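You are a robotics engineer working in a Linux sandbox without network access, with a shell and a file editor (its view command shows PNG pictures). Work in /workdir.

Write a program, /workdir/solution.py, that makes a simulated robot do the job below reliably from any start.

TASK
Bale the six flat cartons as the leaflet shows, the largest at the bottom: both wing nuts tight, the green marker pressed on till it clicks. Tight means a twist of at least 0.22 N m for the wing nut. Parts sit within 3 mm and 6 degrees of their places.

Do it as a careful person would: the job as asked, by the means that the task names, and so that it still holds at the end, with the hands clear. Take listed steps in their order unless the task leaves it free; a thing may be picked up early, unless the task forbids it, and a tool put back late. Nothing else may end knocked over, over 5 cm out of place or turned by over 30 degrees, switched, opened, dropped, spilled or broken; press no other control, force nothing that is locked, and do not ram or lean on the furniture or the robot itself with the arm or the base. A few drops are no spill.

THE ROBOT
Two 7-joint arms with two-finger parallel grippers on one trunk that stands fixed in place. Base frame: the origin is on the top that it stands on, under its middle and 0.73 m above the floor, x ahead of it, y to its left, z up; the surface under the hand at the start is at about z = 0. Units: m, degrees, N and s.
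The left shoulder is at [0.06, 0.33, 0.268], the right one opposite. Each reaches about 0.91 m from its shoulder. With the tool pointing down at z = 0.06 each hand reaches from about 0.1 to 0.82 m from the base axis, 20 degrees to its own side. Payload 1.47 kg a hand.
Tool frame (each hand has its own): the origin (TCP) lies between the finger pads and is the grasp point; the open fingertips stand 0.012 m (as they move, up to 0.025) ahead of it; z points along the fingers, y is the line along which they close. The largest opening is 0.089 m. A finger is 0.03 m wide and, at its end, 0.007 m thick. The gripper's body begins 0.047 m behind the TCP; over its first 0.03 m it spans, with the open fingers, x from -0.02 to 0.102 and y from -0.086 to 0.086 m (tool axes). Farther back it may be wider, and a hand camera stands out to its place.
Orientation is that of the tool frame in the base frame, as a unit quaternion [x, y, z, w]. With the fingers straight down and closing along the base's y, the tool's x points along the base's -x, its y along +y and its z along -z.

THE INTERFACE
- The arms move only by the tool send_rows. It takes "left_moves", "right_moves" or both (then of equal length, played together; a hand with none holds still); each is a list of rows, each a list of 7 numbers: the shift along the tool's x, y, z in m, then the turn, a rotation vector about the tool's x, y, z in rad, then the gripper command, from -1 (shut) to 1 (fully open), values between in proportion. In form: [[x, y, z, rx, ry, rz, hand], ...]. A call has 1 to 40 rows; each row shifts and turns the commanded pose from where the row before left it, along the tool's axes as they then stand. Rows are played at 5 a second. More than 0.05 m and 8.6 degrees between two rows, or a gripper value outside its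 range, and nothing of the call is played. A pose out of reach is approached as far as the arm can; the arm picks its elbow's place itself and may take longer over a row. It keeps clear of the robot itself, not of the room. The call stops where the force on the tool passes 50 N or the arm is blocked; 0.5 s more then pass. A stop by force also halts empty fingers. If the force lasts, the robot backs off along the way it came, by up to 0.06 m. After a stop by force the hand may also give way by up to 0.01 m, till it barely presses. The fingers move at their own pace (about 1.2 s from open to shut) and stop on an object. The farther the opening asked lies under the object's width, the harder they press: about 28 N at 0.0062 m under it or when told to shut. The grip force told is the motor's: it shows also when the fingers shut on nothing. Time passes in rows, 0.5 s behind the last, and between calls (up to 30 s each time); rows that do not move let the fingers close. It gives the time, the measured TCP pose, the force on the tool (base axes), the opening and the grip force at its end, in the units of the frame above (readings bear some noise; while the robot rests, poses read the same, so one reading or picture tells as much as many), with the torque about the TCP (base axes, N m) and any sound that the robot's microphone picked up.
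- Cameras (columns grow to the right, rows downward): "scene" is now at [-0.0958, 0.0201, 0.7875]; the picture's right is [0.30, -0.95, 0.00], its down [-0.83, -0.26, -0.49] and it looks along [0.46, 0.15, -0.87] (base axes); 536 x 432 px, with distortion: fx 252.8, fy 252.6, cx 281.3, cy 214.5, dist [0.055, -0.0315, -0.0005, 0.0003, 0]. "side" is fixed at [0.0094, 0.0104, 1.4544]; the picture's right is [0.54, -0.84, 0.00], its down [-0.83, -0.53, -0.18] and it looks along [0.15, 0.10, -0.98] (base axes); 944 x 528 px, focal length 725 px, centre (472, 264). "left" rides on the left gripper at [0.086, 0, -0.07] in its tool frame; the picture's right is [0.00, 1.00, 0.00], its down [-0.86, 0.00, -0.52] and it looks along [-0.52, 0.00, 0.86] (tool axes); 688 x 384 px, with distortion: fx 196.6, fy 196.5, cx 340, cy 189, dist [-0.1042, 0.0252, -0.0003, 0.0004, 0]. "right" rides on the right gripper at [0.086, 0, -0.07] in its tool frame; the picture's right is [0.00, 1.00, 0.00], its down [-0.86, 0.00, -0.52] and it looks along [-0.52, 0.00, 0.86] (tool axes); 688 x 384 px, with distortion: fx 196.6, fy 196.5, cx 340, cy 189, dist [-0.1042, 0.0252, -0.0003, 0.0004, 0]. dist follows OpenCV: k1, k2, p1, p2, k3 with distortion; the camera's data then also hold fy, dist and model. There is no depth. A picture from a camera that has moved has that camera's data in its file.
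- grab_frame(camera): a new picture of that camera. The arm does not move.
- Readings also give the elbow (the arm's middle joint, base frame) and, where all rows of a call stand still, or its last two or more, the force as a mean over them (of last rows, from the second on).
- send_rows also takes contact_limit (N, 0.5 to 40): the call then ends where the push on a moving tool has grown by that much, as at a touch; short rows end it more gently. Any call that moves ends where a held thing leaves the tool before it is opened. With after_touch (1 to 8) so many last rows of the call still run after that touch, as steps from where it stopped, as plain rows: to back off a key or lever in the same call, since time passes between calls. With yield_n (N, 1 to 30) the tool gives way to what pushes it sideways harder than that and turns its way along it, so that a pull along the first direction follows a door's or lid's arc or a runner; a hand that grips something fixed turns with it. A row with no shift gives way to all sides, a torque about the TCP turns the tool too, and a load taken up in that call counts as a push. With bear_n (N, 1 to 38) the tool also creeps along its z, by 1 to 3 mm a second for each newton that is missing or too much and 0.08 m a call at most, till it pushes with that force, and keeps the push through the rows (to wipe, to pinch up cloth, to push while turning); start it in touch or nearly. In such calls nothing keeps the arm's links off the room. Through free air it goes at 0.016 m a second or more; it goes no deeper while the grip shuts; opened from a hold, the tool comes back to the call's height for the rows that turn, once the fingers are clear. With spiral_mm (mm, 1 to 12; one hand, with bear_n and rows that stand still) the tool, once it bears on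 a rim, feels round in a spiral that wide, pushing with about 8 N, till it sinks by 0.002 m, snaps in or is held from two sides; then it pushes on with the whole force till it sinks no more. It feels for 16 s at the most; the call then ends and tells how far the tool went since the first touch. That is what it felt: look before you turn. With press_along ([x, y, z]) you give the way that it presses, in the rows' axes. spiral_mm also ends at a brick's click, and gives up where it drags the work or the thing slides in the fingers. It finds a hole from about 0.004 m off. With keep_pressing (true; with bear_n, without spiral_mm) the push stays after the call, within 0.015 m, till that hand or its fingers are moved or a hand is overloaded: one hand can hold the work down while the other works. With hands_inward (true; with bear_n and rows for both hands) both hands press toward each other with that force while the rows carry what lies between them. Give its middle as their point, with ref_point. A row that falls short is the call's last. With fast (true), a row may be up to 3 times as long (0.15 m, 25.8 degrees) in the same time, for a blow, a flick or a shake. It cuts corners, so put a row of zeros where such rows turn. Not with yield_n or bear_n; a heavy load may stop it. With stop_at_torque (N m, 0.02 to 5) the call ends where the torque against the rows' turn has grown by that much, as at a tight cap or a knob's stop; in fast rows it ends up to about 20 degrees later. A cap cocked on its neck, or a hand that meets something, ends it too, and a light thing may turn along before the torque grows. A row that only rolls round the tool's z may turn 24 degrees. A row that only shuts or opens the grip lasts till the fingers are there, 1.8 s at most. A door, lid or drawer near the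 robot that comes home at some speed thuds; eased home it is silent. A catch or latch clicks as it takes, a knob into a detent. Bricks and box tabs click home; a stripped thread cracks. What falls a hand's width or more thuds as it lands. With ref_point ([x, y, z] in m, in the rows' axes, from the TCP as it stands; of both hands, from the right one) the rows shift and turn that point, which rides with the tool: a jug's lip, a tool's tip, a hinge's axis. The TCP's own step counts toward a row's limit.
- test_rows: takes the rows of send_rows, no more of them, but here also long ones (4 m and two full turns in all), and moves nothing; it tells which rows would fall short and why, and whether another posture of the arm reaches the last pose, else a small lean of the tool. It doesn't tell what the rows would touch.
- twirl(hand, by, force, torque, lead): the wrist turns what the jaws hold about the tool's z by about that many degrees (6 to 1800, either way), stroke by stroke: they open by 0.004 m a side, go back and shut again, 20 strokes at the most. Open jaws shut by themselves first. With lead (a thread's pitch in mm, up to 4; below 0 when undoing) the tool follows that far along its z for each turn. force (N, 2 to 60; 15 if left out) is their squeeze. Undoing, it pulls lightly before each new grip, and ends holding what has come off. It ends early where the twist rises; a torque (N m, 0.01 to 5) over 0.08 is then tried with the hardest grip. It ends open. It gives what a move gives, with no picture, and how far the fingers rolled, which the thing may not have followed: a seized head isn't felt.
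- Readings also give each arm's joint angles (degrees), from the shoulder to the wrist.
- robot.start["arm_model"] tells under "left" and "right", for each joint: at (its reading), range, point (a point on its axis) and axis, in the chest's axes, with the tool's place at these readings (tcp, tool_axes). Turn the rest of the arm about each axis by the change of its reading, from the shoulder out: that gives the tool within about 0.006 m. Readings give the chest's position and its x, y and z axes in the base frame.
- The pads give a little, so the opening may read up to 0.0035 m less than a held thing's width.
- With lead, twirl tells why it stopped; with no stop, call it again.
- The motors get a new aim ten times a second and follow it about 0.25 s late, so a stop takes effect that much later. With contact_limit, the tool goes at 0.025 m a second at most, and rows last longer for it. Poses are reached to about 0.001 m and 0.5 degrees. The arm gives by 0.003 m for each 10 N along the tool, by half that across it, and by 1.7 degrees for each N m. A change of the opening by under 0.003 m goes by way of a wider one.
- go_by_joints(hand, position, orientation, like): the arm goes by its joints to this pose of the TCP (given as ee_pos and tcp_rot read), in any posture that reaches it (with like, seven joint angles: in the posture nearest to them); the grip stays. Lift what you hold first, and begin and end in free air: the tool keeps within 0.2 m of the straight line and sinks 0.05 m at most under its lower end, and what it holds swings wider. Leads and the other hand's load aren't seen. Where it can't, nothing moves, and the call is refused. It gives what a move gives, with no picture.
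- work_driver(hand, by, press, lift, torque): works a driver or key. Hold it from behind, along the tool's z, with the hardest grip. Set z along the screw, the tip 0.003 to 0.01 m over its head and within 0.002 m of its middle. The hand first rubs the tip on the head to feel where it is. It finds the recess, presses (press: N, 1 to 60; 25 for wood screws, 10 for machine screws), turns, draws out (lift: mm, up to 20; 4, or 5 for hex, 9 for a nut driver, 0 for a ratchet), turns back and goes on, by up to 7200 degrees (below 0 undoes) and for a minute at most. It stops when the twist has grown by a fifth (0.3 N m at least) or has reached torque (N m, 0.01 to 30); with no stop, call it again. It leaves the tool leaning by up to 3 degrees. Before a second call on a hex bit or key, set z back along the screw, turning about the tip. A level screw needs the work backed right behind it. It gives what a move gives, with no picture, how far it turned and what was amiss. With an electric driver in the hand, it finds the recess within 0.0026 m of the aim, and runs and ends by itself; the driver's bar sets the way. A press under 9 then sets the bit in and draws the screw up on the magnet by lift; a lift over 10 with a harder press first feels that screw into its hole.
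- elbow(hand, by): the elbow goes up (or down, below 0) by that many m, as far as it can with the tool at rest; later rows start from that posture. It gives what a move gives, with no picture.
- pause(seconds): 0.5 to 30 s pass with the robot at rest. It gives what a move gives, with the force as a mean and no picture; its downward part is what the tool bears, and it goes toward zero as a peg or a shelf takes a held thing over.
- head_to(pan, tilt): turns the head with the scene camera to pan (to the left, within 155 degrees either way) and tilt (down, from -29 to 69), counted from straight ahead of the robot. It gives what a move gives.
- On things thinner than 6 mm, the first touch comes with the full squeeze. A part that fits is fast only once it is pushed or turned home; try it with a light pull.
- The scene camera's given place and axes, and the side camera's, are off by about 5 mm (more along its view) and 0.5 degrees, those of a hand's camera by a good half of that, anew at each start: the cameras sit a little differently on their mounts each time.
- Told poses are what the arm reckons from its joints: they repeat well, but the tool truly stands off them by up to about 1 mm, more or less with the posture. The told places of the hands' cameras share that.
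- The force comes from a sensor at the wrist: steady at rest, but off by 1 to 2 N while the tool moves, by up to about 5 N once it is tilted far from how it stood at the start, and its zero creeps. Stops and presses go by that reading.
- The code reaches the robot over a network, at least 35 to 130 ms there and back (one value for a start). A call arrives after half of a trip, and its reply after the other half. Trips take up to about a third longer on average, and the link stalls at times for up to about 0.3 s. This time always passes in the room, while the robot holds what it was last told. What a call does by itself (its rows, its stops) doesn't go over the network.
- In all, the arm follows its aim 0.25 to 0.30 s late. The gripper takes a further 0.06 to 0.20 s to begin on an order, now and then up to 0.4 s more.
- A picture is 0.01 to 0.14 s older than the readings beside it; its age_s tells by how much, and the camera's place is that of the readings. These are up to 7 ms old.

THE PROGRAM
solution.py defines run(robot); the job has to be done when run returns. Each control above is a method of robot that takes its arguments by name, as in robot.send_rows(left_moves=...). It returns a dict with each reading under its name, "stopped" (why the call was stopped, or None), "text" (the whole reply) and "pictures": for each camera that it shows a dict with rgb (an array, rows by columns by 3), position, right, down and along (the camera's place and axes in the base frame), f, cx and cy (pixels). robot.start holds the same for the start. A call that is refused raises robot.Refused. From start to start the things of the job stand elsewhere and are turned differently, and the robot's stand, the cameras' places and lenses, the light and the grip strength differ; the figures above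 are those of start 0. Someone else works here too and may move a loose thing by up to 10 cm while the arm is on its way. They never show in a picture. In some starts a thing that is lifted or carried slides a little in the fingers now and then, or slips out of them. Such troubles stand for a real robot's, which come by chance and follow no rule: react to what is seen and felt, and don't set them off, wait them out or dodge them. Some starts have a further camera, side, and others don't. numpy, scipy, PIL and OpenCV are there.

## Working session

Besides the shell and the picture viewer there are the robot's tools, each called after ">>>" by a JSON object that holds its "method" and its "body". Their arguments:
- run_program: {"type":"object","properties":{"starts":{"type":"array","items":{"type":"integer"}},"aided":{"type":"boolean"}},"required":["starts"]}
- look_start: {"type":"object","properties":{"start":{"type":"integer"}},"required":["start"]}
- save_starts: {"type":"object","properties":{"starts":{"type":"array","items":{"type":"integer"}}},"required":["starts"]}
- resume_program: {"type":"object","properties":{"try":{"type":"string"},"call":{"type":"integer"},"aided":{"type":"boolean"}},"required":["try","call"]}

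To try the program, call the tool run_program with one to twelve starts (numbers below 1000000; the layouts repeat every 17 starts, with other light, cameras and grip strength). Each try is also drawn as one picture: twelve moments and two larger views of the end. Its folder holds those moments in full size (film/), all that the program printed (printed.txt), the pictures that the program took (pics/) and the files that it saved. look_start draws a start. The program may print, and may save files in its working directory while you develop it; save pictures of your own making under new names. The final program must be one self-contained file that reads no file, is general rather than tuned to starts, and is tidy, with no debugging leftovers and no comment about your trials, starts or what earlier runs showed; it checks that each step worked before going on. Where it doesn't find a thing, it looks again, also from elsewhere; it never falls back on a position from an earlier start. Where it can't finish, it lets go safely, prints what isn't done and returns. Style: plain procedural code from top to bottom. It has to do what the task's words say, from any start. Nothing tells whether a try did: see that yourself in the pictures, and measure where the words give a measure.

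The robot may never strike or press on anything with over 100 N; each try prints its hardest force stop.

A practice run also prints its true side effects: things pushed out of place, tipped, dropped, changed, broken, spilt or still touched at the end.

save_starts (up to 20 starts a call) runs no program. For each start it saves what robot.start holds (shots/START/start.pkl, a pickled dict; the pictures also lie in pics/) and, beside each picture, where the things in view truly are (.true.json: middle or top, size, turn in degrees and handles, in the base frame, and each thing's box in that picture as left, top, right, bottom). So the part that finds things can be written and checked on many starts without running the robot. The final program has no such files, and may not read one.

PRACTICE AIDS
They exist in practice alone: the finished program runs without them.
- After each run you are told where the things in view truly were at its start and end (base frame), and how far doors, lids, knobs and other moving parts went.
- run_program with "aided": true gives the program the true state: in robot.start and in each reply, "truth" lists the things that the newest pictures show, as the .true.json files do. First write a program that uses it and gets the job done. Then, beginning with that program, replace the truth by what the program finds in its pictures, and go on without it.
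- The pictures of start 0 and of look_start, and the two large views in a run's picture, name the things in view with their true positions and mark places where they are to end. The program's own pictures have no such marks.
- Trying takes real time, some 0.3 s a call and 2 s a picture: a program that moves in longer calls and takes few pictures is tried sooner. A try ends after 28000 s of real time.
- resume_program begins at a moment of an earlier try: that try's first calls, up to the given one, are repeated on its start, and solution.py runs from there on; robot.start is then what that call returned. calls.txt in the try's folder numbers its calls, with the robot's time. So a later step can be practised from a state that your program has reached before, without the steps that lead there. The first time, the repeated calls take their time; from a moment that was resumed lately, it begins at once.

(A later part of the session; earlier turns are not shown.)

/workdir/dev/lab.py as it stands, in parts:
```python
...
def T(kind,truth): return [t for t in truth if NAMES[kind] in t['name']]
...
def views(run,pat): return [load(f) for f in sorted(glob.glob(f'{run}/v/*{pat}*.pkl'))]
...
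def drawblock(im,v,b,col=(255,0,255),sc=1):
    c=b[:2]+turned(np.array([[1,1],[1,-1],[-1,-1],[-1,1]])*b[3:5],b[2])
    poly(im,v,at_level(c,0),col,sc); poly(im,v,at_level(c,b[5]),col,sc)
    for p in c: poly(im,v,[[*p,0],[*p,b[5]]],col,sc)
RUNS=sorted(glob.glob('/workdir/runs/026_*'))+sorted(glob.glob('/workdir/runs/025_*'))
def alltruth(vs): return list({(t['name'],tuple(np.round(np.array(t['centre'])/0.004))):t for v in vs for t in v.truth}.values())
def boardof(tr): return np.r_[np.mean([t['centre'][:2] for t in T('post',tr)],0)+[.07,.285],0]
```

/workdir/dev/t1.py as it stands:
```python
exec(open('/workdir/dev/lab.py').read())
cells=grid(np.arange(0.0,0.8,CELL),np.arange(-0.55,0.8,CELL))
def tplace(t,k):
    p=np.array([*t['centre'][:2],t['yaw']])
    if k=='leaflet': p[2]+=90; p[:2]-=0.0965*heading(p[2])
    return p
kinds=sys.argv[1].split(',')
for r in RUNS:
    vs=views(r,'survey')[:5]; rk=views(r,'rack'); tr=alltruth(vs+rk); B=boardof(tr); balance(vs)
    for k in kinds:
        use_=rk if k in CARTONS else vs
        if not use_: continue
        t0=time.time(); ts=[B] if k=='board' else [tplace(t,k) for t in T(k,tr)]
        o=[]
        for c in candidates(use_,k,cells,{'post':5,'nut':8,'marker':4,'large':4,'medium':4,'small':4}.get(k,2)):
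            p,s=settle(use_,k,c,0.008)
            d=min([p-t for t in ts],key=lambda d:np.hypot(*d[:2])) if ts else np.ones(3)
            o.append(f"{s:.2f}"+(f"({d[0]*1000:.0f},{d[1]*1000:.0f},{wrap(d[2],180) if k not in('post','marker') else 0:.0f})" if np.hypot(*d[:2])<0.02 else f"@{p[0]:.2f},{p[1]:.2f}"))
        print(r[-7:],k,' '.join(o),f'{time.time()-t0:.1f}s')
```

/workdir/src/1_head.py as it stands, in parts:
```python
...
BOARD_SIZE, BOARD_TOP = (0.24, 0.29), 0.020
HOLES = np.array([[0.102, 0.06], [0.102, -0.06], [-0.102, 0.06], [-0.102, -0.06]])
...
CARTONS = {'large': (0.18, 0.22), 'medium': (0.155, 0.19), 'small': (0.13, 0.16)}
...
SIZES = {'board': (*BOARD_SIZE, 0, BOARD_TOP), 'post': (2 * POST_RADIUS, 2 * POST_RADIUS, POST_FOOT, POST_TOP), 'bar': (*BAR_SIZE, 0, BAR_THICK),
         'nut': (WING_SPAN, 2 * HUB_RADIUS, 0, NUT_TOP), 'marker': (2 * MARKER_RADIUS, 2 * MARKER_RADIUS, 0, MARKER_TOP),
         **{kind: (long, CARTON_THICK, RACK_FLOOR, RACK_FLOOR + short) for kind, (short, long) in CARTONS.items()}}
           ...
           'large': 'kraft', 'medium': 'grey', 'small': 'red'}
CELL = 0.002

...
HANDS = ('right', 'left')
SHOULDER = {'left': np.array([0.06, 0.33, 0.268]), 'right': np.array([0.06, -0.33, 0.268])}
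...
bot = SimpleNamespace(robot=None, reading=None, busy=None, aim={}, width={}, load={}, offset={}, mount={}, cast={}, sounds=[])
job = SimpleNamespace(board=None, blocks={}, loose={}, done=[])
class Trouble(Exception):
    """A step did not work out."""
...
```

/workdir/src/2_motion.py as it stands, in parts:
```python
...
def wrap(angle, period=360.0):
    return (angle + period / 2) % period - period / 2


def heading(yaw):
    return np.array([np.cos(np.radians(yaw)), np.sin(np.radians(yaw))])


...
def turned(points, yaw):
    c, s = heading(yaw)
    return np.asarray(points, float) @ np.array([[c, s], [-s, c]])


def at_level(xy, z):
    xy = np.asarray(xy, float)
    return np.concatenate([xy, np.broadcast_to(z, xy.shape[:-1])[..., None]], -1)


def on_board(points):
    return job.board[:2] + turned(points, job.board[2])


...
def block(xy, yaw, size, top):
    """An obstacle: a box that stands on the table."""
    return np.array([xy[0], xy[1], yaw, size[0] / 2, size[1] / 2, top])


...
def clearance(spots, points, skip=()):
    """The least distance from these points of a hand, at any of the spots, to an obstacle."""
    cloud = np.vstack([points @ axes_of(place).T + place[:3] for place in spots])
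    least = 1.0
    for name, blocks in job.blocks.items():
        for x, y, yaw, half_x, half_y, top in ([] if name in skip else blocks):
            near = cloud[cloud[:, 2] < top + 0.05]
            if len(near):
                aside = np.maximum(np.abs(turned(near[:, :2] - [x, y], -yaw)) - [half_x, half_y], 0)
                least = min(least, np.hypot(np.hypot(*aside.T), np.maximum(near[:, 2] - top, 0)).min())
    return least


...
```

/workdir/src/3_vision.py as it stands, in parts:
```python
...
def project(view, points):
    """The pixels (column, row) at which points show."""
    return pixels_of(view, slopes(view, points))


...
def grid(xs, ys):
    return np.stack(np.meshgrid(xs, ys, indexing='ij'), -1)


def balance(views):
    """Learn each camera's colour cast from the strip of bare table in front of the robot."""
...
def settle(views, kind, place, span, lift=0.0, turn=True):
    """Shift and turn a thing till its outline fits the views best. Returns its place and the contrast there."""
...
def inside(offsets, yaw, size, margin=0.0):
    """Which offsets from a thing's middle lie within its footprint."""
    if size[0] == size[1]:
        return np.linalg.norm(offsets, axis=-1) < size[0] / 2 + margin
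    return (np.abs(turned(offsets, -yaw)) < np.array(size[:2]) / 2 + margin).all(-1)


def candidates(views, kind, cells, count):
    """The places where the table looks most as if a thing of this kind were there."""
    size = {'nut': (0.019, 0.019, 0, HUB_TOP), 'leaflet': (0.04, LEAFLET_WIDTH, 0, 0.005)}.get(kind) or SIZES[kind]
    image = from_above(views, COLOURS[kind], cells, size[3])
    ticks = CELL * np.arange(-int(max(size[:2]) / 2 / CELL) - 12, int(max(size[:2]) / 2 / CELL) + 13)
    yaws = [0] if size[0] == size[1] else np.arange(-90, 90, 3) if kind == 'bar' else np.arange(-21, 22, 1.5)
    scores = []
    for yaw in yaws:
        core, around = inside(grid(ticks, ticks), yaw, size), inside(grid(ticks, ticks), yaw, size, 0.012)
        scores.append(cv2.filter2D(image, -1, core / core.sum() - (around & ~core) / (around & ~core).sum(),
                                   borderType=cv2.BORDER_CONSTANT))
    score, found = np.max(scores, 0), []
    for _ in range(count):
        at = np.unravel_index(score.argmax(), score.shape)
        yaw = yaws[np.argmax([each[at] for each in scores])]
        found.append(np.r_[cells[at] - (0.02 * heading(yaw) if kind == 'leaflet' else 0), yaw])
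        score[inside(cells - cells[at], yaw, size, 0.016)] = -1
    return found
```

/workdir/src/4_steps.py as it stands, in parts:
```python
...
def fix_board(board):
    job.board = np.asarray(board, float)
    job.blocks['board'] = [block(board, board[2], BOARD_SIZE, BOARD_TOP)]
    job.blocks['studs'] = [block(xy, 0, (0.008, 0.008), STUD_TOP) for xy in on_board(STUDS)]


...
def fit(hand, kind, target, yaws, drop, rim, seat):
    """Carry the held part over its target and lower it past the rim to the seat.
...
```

```bash
cd /workdir && python - <<'EOF'
p='/workdir/src/3_vision.py'; s=open(p).read()
s=s.replace('''def candidates(views, kind, cells, count):
    """The places where the table looks most as if a thing of this kind were there."""''','''def candidates(views, kind, cells, count):
    """The places on the open table where it looks most as if a thing of this kind were there."""''')
s=s.replace('''    score, found = np.max(scores, 0), []
''','''    score, found = np.max(scores, 0), []
    for name in ('wall', 'robot', 'leaflet', 'board') + (('holder', 'rack') if kind == 'nut' else ()):
        for x, y, yaw, length, width, _ in job.blocks.get(name, []):
            score[inside(cells - [x, y], yaw, (length, width + 1e-6), 0.05 if name == 'wall' else 0.005)] = -1
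''')
s+='''

def find(views, kind, around=None):
    """The places of the things of a kind that the views show, the plainest first."""
    if around is None:
        cells = grid(np.arange(0, 0.8, CELL), np.arange(-0.55, 0.8, CELL))
    else:
        cells = around[:2] + grid(*[np.arange(-0.17, 0.17, CELL)] * 2)
    count, least = WANTED[kind]
    found = []
    for place, score in sorted((settle(views, kind, place, 0.008) for place in candidates(views, kind, cells, 2 * count + 1)),
                               key=lambda fit: -fit[1]):
        if score > least and not any(inside(place[:2] - other[:2], other[2], SIZES[kind], 0.012) for other in found[:kind in SIZES and 9]):
            found.append(place)
    return found[:count]


def fit_mount(hand, views):
    """Work out from the board's holes how the camera sits on the hand. Returns the board's place, as this hand sees it."""
    sightings = []
    for view in views:
        for hole in HOLES:
            place, score = settle([view], 'hole', np.r_[on_board(hole), 0], 0.012)
            if score > 0.12:
                sightings.append((view, hole, project(view, at_level(place[:2], BOARD_TOP))))

    def misses(values):
        bot.mount[hand] = values[:6]
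        return np.concatenate([values[:6] / np.repeat([0.015, 0.04], 3)] + [
            project(view, at_level(values[6:8] + turned(hole, values[8]), BOARD_TOP)) - pixel for view, hole, pixel in sightings])

    result = least_squares(misses, np.r_[np.zeros(6), job.board], x_scale=[0.001] * 8 + [0.1], loss='cauchy', f_scale=0.7)
    bot.fit = np.linalg.norm(misses(result.x)[6:].reshape(-1, 2), axis=1)
    if np.sum(np.linalg.norm(misses(result.x)[6:].reshape(-1, 2), axis=1) < 1.2) < 8:
        raise Trouble('the holes of the board cannot be made out')
    return result.x[6:]
'''
open(p,'w').write(s)
p='/workdir/src/1_head.py'; s=open(p).read()
s=s.replace("CELL = 0.002","""# How many there are of each thing, and the least contrast of an outline that counts as one.
WANTED = {'board': (1, 0.2), 'leaflet': (1, 0.1), 'post': (4, 0.22), 'bar': (1, 0.28), 'nut': (2, 0.2), 'marker': (1, 0.35),
          'large': (2, 0.1), 'medium': (2, 0.1), 'small': (2, 0.1)}
CELL = 0.002""")
open(p,'w').write(s)
p='/workdir/src/2_motion.py'; s=open(p).read()
s=s.replace("return np.array([xy[0], xy[1], yaw, size[0] / 2, size[1] / 2, top])","return np.array([xy[0], xy[1], yaw, size[0], size[1], top])")
s=s.replace("for x, y, yaw, half_x, half_y, top in","for x, y, yaw, length, width, top in").replace("- [half_x, half_y], 0)","- [length / 2, width / 2], 0)")
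open(p,'w').write(s)
p='/workdir/dev/lab.py'; s=open(p).read()
s=s.replace("*b[3:5],b[2])","*b[3:5]/2,b[2])")
s+='''
def tplace(t,k):
    p=np.array([*t['centre'][:2],t['yaw']])
    if k=='leaflet': p[2]+=90; p[:2]-=0.0965*heading(p[2])
    if k=='large' and abs(t['tilt']-92)<1.5: p[1]-=0.003
    return p
def setup(r,cal=True):
    for h in HANDS: bot.mount[h]=np.zeros(6); bot.offset[h]=np.zeros(3)
    vs=views(r,'survey')[:5]; rk=views(r,'rack')[:3]; tr=alltruth(vs+rk); B=boardof(tr); balance(vs); job.blocks.clear()
    job.blocks['robot']=[block(xy, 0, (0.11, 0.11), 0.3) for xy in (*SHOULDER.values(), (0, 0))]; job.blocks['wall']=[block((0.83,0),0,(0.2,3),1)]
    fix_board(B+[0.003,-0.002,0.3]); bs={}
    if cal:
        for h in HANDS:
            cv=views(r,'calibrate_'+h); bot.offset[h]=cv[0].offset*[0,0,1]; bs[h]=(fit_mount(h,cv)-B,bot.fit)
        for h in HANDS: bot.offset[h][:2]=bs[h][0][:2]
    fix_board(B)
    return vs,rk,tr,B,bs
'''
open(p,'w').write(s)
EOF
cat > dev/t2.py <<'EOF'
exec(open('/workdir/dev/lab.py').read())
def err(p,ts,k):
    d=min([p-t for t in ts],key=lambda d:np.hypot(*d[:2])) if ts else np.ones(3)
    return (f"({d[0]*1000:.1f},{d[1]*1000:.1f},{wrap(d[2],180) if k not in('post','marker') else 0:.0f})" if np.hypot(*d[:2])<0.02 else f"@{p[0]:.2f},{p[1]:.2f}")
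cells=grid(np.arange(0.0,0.8,CELL),np.arange(-0.55,0.8,CELL))
for r in RUNS[int(sys.argv[1])::2]:
    vs,rk,tr,B,bs=setup(r)
    print(r[-7:],'A',*[f"{h[0]} {(b[0]*[1000,1000,1]).round(2)} n{len(b[1])} med {np.median(b[1]):.2f} max {b[1].max():.1f} m {(bot.mount[h]*[1e3,1e3,1e3,57,57,57]).round(1)}" for h,b in bs.items()])
    for k in ('leaflet','nut','large','medium','small'):
        use_=rk if k in CARTONS else vs
        if not use_: continue
        ts=[tplace(t,k) for t in T(k,tr)]; o=[]
        for c in candidates(use_,k,cells,2*WANTED[k][0]+1):
            p,s=settle(use_,k,c,0.008); o.append(f"{s:.2f}"+err(p,ts,k))
            if k=='leaflet' and 'leaflet' not in job.blocks: job.blocks['leaflet']=[block(p[:2]+0.0965*heading(p[2]),p[2],(0.193,0.42),0.2)]
        print(r[-7:],k,' '.join(o))
        if k=='leaflet':
            job.blocks['holder']=[block(B[:2]-[.07,.285],0,(.09,.09),.02)]; job.blocks['rack']=[block(B[:2]+[0,.29],0,(.22,.2),.02)]
EOF
python dev/t2.py 0 > /tmp/a.txt & python dev/t2.py 1 > /tmp/b.txt; wait; cat /tmp/a.txt /tmp/b.txt | sort -k2,2 -s
```

```text
start17 A r [-0.94 -1.79 -0.03] n15 med 0.23 max 0.7 m [-2.4  3.  -0.   0.1  0.1 -0.5] l [ 0.32  0.47 -0.76] n16 med 0.29 max 0.6 m [ 2.5 -1.4  2.8 -0.  -0.3  0.5]
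start19 A r [0.95 0.56 0.19] n15 med 0.19 max 0.6 m [-0.8  1.1 -1.  -0.4  0.2  0.1] l [-1.59  0.88 -0.56] n16 med 0.35 max 0.6 m [ 1.6  1.  -5.2 -0.4 -0.   0.4]
start21 A r [-0.76  0.8   0.18] n15 med 0.31 max 0.8 m [-0.4  1.6  1.1  0.3 -0.2  0.1] l [ 0.49 -2.   -0.21] n16 med 0.36 max 0.6 m [-0.1  3.5  3.6  0.1 -0.   0.4]
start23 A r [0.45 0.65 0.39] n16 med 0.24 max 1.2 m [ 0.7 -0.6 -6.  -0.1  0.4 -0.3] l [-0.52 -2.48  0.13] n16 med 0.41 max 1.0 m [ 3.1  1.6 -0.9 -0.1 -0.2 -0. ]
start25 A r [ 1.22 -0.89  0.16] n15 med 0.25 max 0.5 m [ 5.1  1.5  1.3 -0.2  0.1 -0. ] l [ 1.05  0.88 -0.59] n16 med 0.25 max 0.5 m [ 3.6  0.3 -1.7  0.   0.3  0.4]
start27 A r [ 0.37  1.78 -0.41] n15 med 0.18 max 0.8 m [-0.1  2.2 -1.3 -0.3 -0.2  0.2] l [-0.85  0.92 -0.24] n16 med 0.41 max 1.2 m [ 0.6  3.  -3.   0.   0.   0.2]
start11 A r [-0.76 -0.19 -0.22] n15 med 0.25 max 0.6 m [-1.6  1.9  3.2 -0.1  0.1  0.2] l [ 1.21 -0.24  0.3 ] n16 med 0.32 max 0.6 m [ 1.4  0.6  2.4 -0.1  0.1 -0.3]
_start6 A r [-0.01  0.77  0.08] n15 med 0.32 max 0.7 m [-0.3  0.2 -4.9 -0.3  0.1  0. ] l [-0.86 -0.87  0.06] n16 med 0.28 max 0.6 m [ 1.6  2.  -3.5 -0.3  0.  -0.2]
start18 A r [-0.63 -0.79 -0.6 ] n15 med 0.24 max 0.5 m [ 3.1  3.3 -0.7 -0.   0.1  0.3] l [ 0.92 -0.28  0.21] n16 med 0.39 max 0.7 m [ 1.6  2.1 -6.8  0.3  0.1 -0. ]
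start20 A r [-0.34  1.16  0.33] n15 med 0.29 max 0.5 m [ 2.5 -0.4  5.5 -0.1  0.4 -0.6] l [ 0.39 -1.02 -0.3 ] n16 med 0.28 max 0.7 m [-0.2  1.4 -4.9 -0.2 -0.1  0.3]
start22 A r [ 0.25  0.85 -0.38] n16 med 0.28 max 0.7 m [-4.3  2.7 -9.  -0.  -0.1  0.3] l [ 0.79 -1.27 -0.6 ] n16 med 0.25 max 0.8 m [ 0.5  3.3 -3.   0.3 -0.1  0.2]
start24 A r [ 0.24 -2.07  0.17] n16 med 0.27 max 1.0 m [-2.9  2.8 -2.6  0.3  0.1 -0.2] l [0.29 0.2  0.03] n16 med 0.28 max 0.6 m [ 0.8  1.3  1.1  0.1  0.2 -0.2]
start26 A r [-0.58  1.11  0.16] n16 med 0.30 max 0.5 m [ 0.2  0.2 -1.1  0.1 -0.1 -0. ] l [-0.64 -1.07 -0.34] n16 med 0.21 max 0.4 m [ 2.6  0.6 -8.5 -0.3 -0.   0.4]
start28 A r [0.66 0.82 0.11] n16 med 0.22 max 0.8 m [ 3.5  1.3 -4.2 -0.1  0.1 -0.1] l [-0.26 -1.02 -0.42] n16 med 0.18 max 0.6 m [ 0.2 -0.8 -2.4  0.1 -0.1  0.1]
_start2 A r [-0.43 -0.01 -0.02] n16 med 0.33 max 0.6 m [-0.5  0.5 -0.9  0.1 -0.1 -0.3] l [-0.17 -1.24 -0.48] n16 med 0.26 max 0.5 m [-1.2  2.9 -1.1 -0.  -0.2  0.5]
start17 large 0.28(-3.0,-3.2,-1) 0.22(-3.5,-1.2,0) 0.06@0.30,0.49 0.06@0.29,0.42 0.27@0.41,0.51
start19 large 0.27(-3.0,-4.5,-1) 0.22(-3.3,-0.5,-0) 0.06@0.29,0.43 0.06@0.35,0.27 0.25@0.42,0.46
start21 large 0.22(10.5,-3.0,0) 0.25(7.0,0.0,-0) 0.23@0.41,0.52 0.04@0.34,0.32 0.07@0.31,0.48
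start23 large 0.22(-3.2,1.0,-0) 0.19(14.0,-4.0,2) 0.05@0.31,0.64 0.05@0.34,0.47 0.05@0.35,0.57
start25 large 0.29(-3.0,-3.5,-0) 0.25(-3.5,-1.0,0) 0.28@0.42,0.47 0.06@0.30,0.43 0.06@0.33,0.27
start27 large 0.26(-4.3,-5.0,-0) 0.24(-4.0,-3.0,0) 0.26@0.42,0.46 0.06@0.30,0.43 0.05@0.37,0.27
start18 large 0.28(-4.3,-3.2,0) 0.26(-3.2,-1.0,-0) 0.26@0.42,0.47 0.06@0.30,0.43 0.05@0.32,0.27
start20 large 0.24(-4.2,-2.5,-0) 0.26(-4.2,0.8,-1) 0.06@0.30,0.42 0.05@0.26,0.49 0.18@0.38,0.52
start22 large 0.30(-3.3,-2.2,-0) 0.25(-3.7,0.0,-0) 0.29@0.42,0.47 0.06@0.29,0.44 0.05@0.33,0.27
start24 large 0.27(-3.5,-3.5,0) 0.26(-3.0,-1.0,-1) 0.06@0.31,0.44 0.26@0.42,0.47 0.06@0.35,0.27
start26 large 0.32(-3.5,-3.0,-0) 0.26(-3.7,-0.2,-1) 0.07@0.30,0.43 0.26@0.43,0.46 0.15@0.19,0.47
start28 large 0.29(-3.2,-3.2,-0) 0.25(6.0,0.3,-0) 0.10@0.32,0.38 0.27@0.42,0.42 0.06@0.34,0.40
start17 leaflet 0.10@0.56,0.25 0.08@0.46,0.24 0.15@0.49,0.52
start19 leaflet 0.31(-0.8,0.9,-1) 0.05@0.55,0.19 0.16@0.50,0.71
start21 leaflet 0.24(-1.5,0.3,-0) 0.04@0.59,0.17 0.03@0.01,-0.22
start23 leaflet 0.28(-0.5,-1.7,1) 0.34@0.52,-0.48 0.09@0.58,0.46
start25 leaflet 0.22(0.1,-0.5,-1) 0.09@0.57,0.21 0.22@0.50,0.71
start27 leaflet 0.06@0.54,0.19 0.26(-2.2,-2.4,-0) 0.19@0.50,0.71
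start11 leaflet 0.28(-1.1,-3.9,-0) 0.01@0.00,0.49 0.03@0.57,0.12
_start6 leaflet 0.30(0.7,-3.2,0) 0.36@0.52,-0.48 0.08@0.58,0.48
start18 leaflet 0.09@0.54,0.26 0.23(0.5,-2.3,0) 0.22@0.49,0.72
start20 leaflet 0.10@0.52,0.17 0.25(-0.7,-3.9,0) 0.03@0.02,-0.22
start22 leaflet 0.36(0.7,1.2,-0) 0.06@0.56,0.09 0.03@0.01,-0.21
start24 leaflet 0.08@0.55,0.21 0.23(-1.4,-1.0,-0) 0.09@0.58,-0.01
start26 leaflet 0.21(-0.9,-0.0,-1) 0.10@0.58,0.22 0.19@0.50,0.71
start28 leaflet 0.33(0.8,3.4,-0) 0.04@0.57,0.12 0.17@0.49,0.66
_start2 leaflet 0.29(-0.5,0.1,-1) 0.05@0.56,0.19 0.17@0.50,0.72
start17 medium 0.41(-4.2,-0.5,-0) 0.40(-2.3,-1.5,-1) 0.03@0.12,0.80 0.01@0.33,0.80 0.33@0.43,0.49
start19 medium 0.15@0.13,0.80 0.26(3.0,-0.7,-1) 0.14@0.20,0.05 0.06@0.24,0.80 0.18(-2.5,-0.2,1)
start21 medium 0.25(-3.3,-0.2,-1) 0.23(-2.5,0.3,0) 0.07@0.06,0.05 0.08@0.10,0.30 0.04@0.14,0.15
start23 medium 0.25(-2.0,1.8,-0) 0.23(-3.5,-0.5,0) 0.08@0.09,0.39 0.05@0.15,0.19 0.09@0.17,0.21
start25 medium 0.25(2.5,-0.2,-1) 0.24(-2.8,-1.2,-1) 0.09@0.09,0.16 0.08@0.07,0.13 0.04@0.19,-0.06
start27 medium 0.21(-4.2,-2.5,-1) 0.26(-3.0,-2.0,-0) 0.10@0.20,0.04 0.09@0.07,0.17 0.05@0.11,0.14
start18 medium 0.23(-4.0,-1.0,-0) 0.24(-2.2,-1.0,0) 0.39@0.45,0.06 0.24@0.43,0.03 0.04@0.11,0.14
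start20 medium 0.25(-3.5,-0.5,-0) 0.22@0.30,0.39 0.05@0.08,0.13 0.07@0.03,0.05 0.26@0.39,0.11
start22 medium 0.24(-3.2,-0.5,-0) 0.23(2.5,0.0,0) 0.13@0.26,-0.06 0.22@0.36,-0.05 0.38@0.37,-0.09
start24 medium 0.30(-3.2,-2.2,0) 0.30(-2.0,-1.0,0) 0.49@0.43,0.05 0.06@0.09,0.11 0.10@0.07,0.16
start26 medium 0.25(2.8,0.0,-0) 0.23(-3.7,-1.5,-1) 0.34@0.44,0.08 0.13@0.07,0.16 0.11@0.08,0.17
start28 medium 0.24(-3.3,-1.0,-1) 0.25(-3.3,0.3,-0) 0.15@0.05,0.12 0.34@0.33,-0.14 0.17@0.30,-0.10
start17 nut 0.09@0.51,-0.54 0.00@0.64,0.81 0.28@0.49,0.31 0.12@0.00,-0.41 0.19@0.48,0.28
start19 nut 0.46(0.0,-0.2,1) 0.50(0.5,0.0,1) 0.03@0.64,0.78 0.17@0.53,-0.47 0.06@0.01,-0.41
start21 nut 0.46(-1.0,0.8,2) 0.34(-2.3,0.3,0) 0.13@0.53,-0.55 0.01@0.63,0.78 0.25@0.30,0.00
start23 nut 0.58(-0.7,0.0,0) 0.50(-0.2,0.0,-1) 0.11@-0.00,-0.42 0.15@0.52,-0.37 0.09@0.65,-0.55
start25 nut 0.61(0.3,1.0,0) 0.52(0.3,0.5,0) 0.08@0.59,-0.56 0.02@0.61,0.81 0.07@0.02,-0.40
start27 nut 0.36(1.5,-1.5,-1) 0.25(-0.7,-0.2,-2) 0.23@0.48,0.25 0.02@0.64,0.79 0.06@0.01,-0.41
start11 nut 0.52(-0.5,-0.5,-2) 0.48(-0.2,-0.5,0) 0.09@0.01,-0.41 0.05@0.52,-0.55 0.06@0.58,-0.53
_start6 nut 0.49(0.0,0.0,0) 0.38(-0.5,0.3,1) 0.04@0.63,0.80 0.13@0.20,0.69 0.26@0.62,0.72
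start18 nut 0.35(-2.0,2.0,-4) 0.37(-0.7,1.0,-1) 0.08@0.58,-0.53 0.02@0.61,0.78 0.24@0.47,0.30
start20 nut 0.54(0.2,0.3,0) 0.62(-0.3,0.3,0) 0.16@0.47,-0.55 0.23@0.47,0.22 0.12@0.64,0.79
start22 nut 0.54(0.0,0.0,-1) 0.50(0.3,1.0,0) 0.09@-0.00,-0.42 0.19@0.52,-0.57 0.03@0.58,-0.54
start24 nut 0.64(-0.7,-0.2,1) 0.01@0.63,0.79 0.15@0.49,0.24 0.22@0.48,0.27 0.39(-0.5,0.3,-1)
start26 nut 0.45(-0.5,0.0,0) 0.54(-0.3,0.0,2) 0.08@-0.00,-0.42 0.14@0.52,-0.57 0.04@0.63,0.78
start28 nut 0.53(0.5,-0.2,2) 0.55(-0.5,0.0,0) 0.20@0.64,0.79 0.06@0.58,-0.55 0.13@0.54,-0.53
_start2 nut 0.67(-1.0,0.0,0) 0.76(-0.2,0.3,1) 0.16@0.64,0.79 0.03@0.57,-0.54 0.14@0.50,0.52
start17 small 0.44(-4.8,0.8,-1) 0.31(-4.2,0.8,-1) 0.27@0.39,0.36 0.28@0.25,0.36 0.19@0.38,0.42
start19 small 0.34(-3.2,-0.7,0) 0.38(-5.0,1.0,-1) 0.21@0.40,0.31 0.18@0.40,0.37 0.21@0.24,0.31
start21 small 0.34(-4.0,1.5,-0) 0.27(-3.5,1.3,-1) 0.23@0.39,0.36 0.17@0.40,0.42 0.22@0.26,0.36
start23 small 0.28(-2.7,2.0,0) 0.35(-3.0,2.3,-0) 0.18@0.40,0.58 0.20@0.41,0.51 0.22@0.25,0.51
start25 small 0.38(-4.3,1.3,-1) 0.28(-3.2,0.8,-1) 0.24@0.39,0.31 0.17@0.39,0.37 0.20@0.24,0.31
start27 small 0.36(-4.7,-0.5,-0) 0.26(-4.0,-1.2,0) 0.23@0.38,0.31 0.15@0.40,0.37 0.22@0.25,0.31
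start18 small 0.39(-2.5,0.8,0) 0.28(-3.0,0.3,0) 0.24@0.39,0.31 0.16@0.40,0.38 0.25@0.26,0.31
start20 small 0.42(-5.0,2.3,-0) 0.31(-4.3,2.3,-0) 0.24@0.33,0.36 0.17@0.33,0.43 0.28@0.21,0.36
start22 small 0.40(-4.7,1.8,-1) 0.28(-3.3,0.8,-1) 0.26@0.38,0.31 0.24@0.25,0.31 0.17@0.40,0.38
start24 small 0.44(-2.5,0.3,-0) 0.30(-2.5,-0.5,0) 0.27@0.39,0.31 0.28@0.25,0.31 0.16@0.23,0.37
start26 small 0.45(-4.5,1.3,-0) 0.33(-3.5,0.3,0) 0.18@0.39,0.37 0.27@0.38,0.31 0.29@0.25,0.31
start28 small 0.42(-3.8,1.5,-1) 0.28(-3.7,0.5,-1) 0.25@0.39,0.26 0.26@0.25,0.26 0.15@0.40,0.32
```

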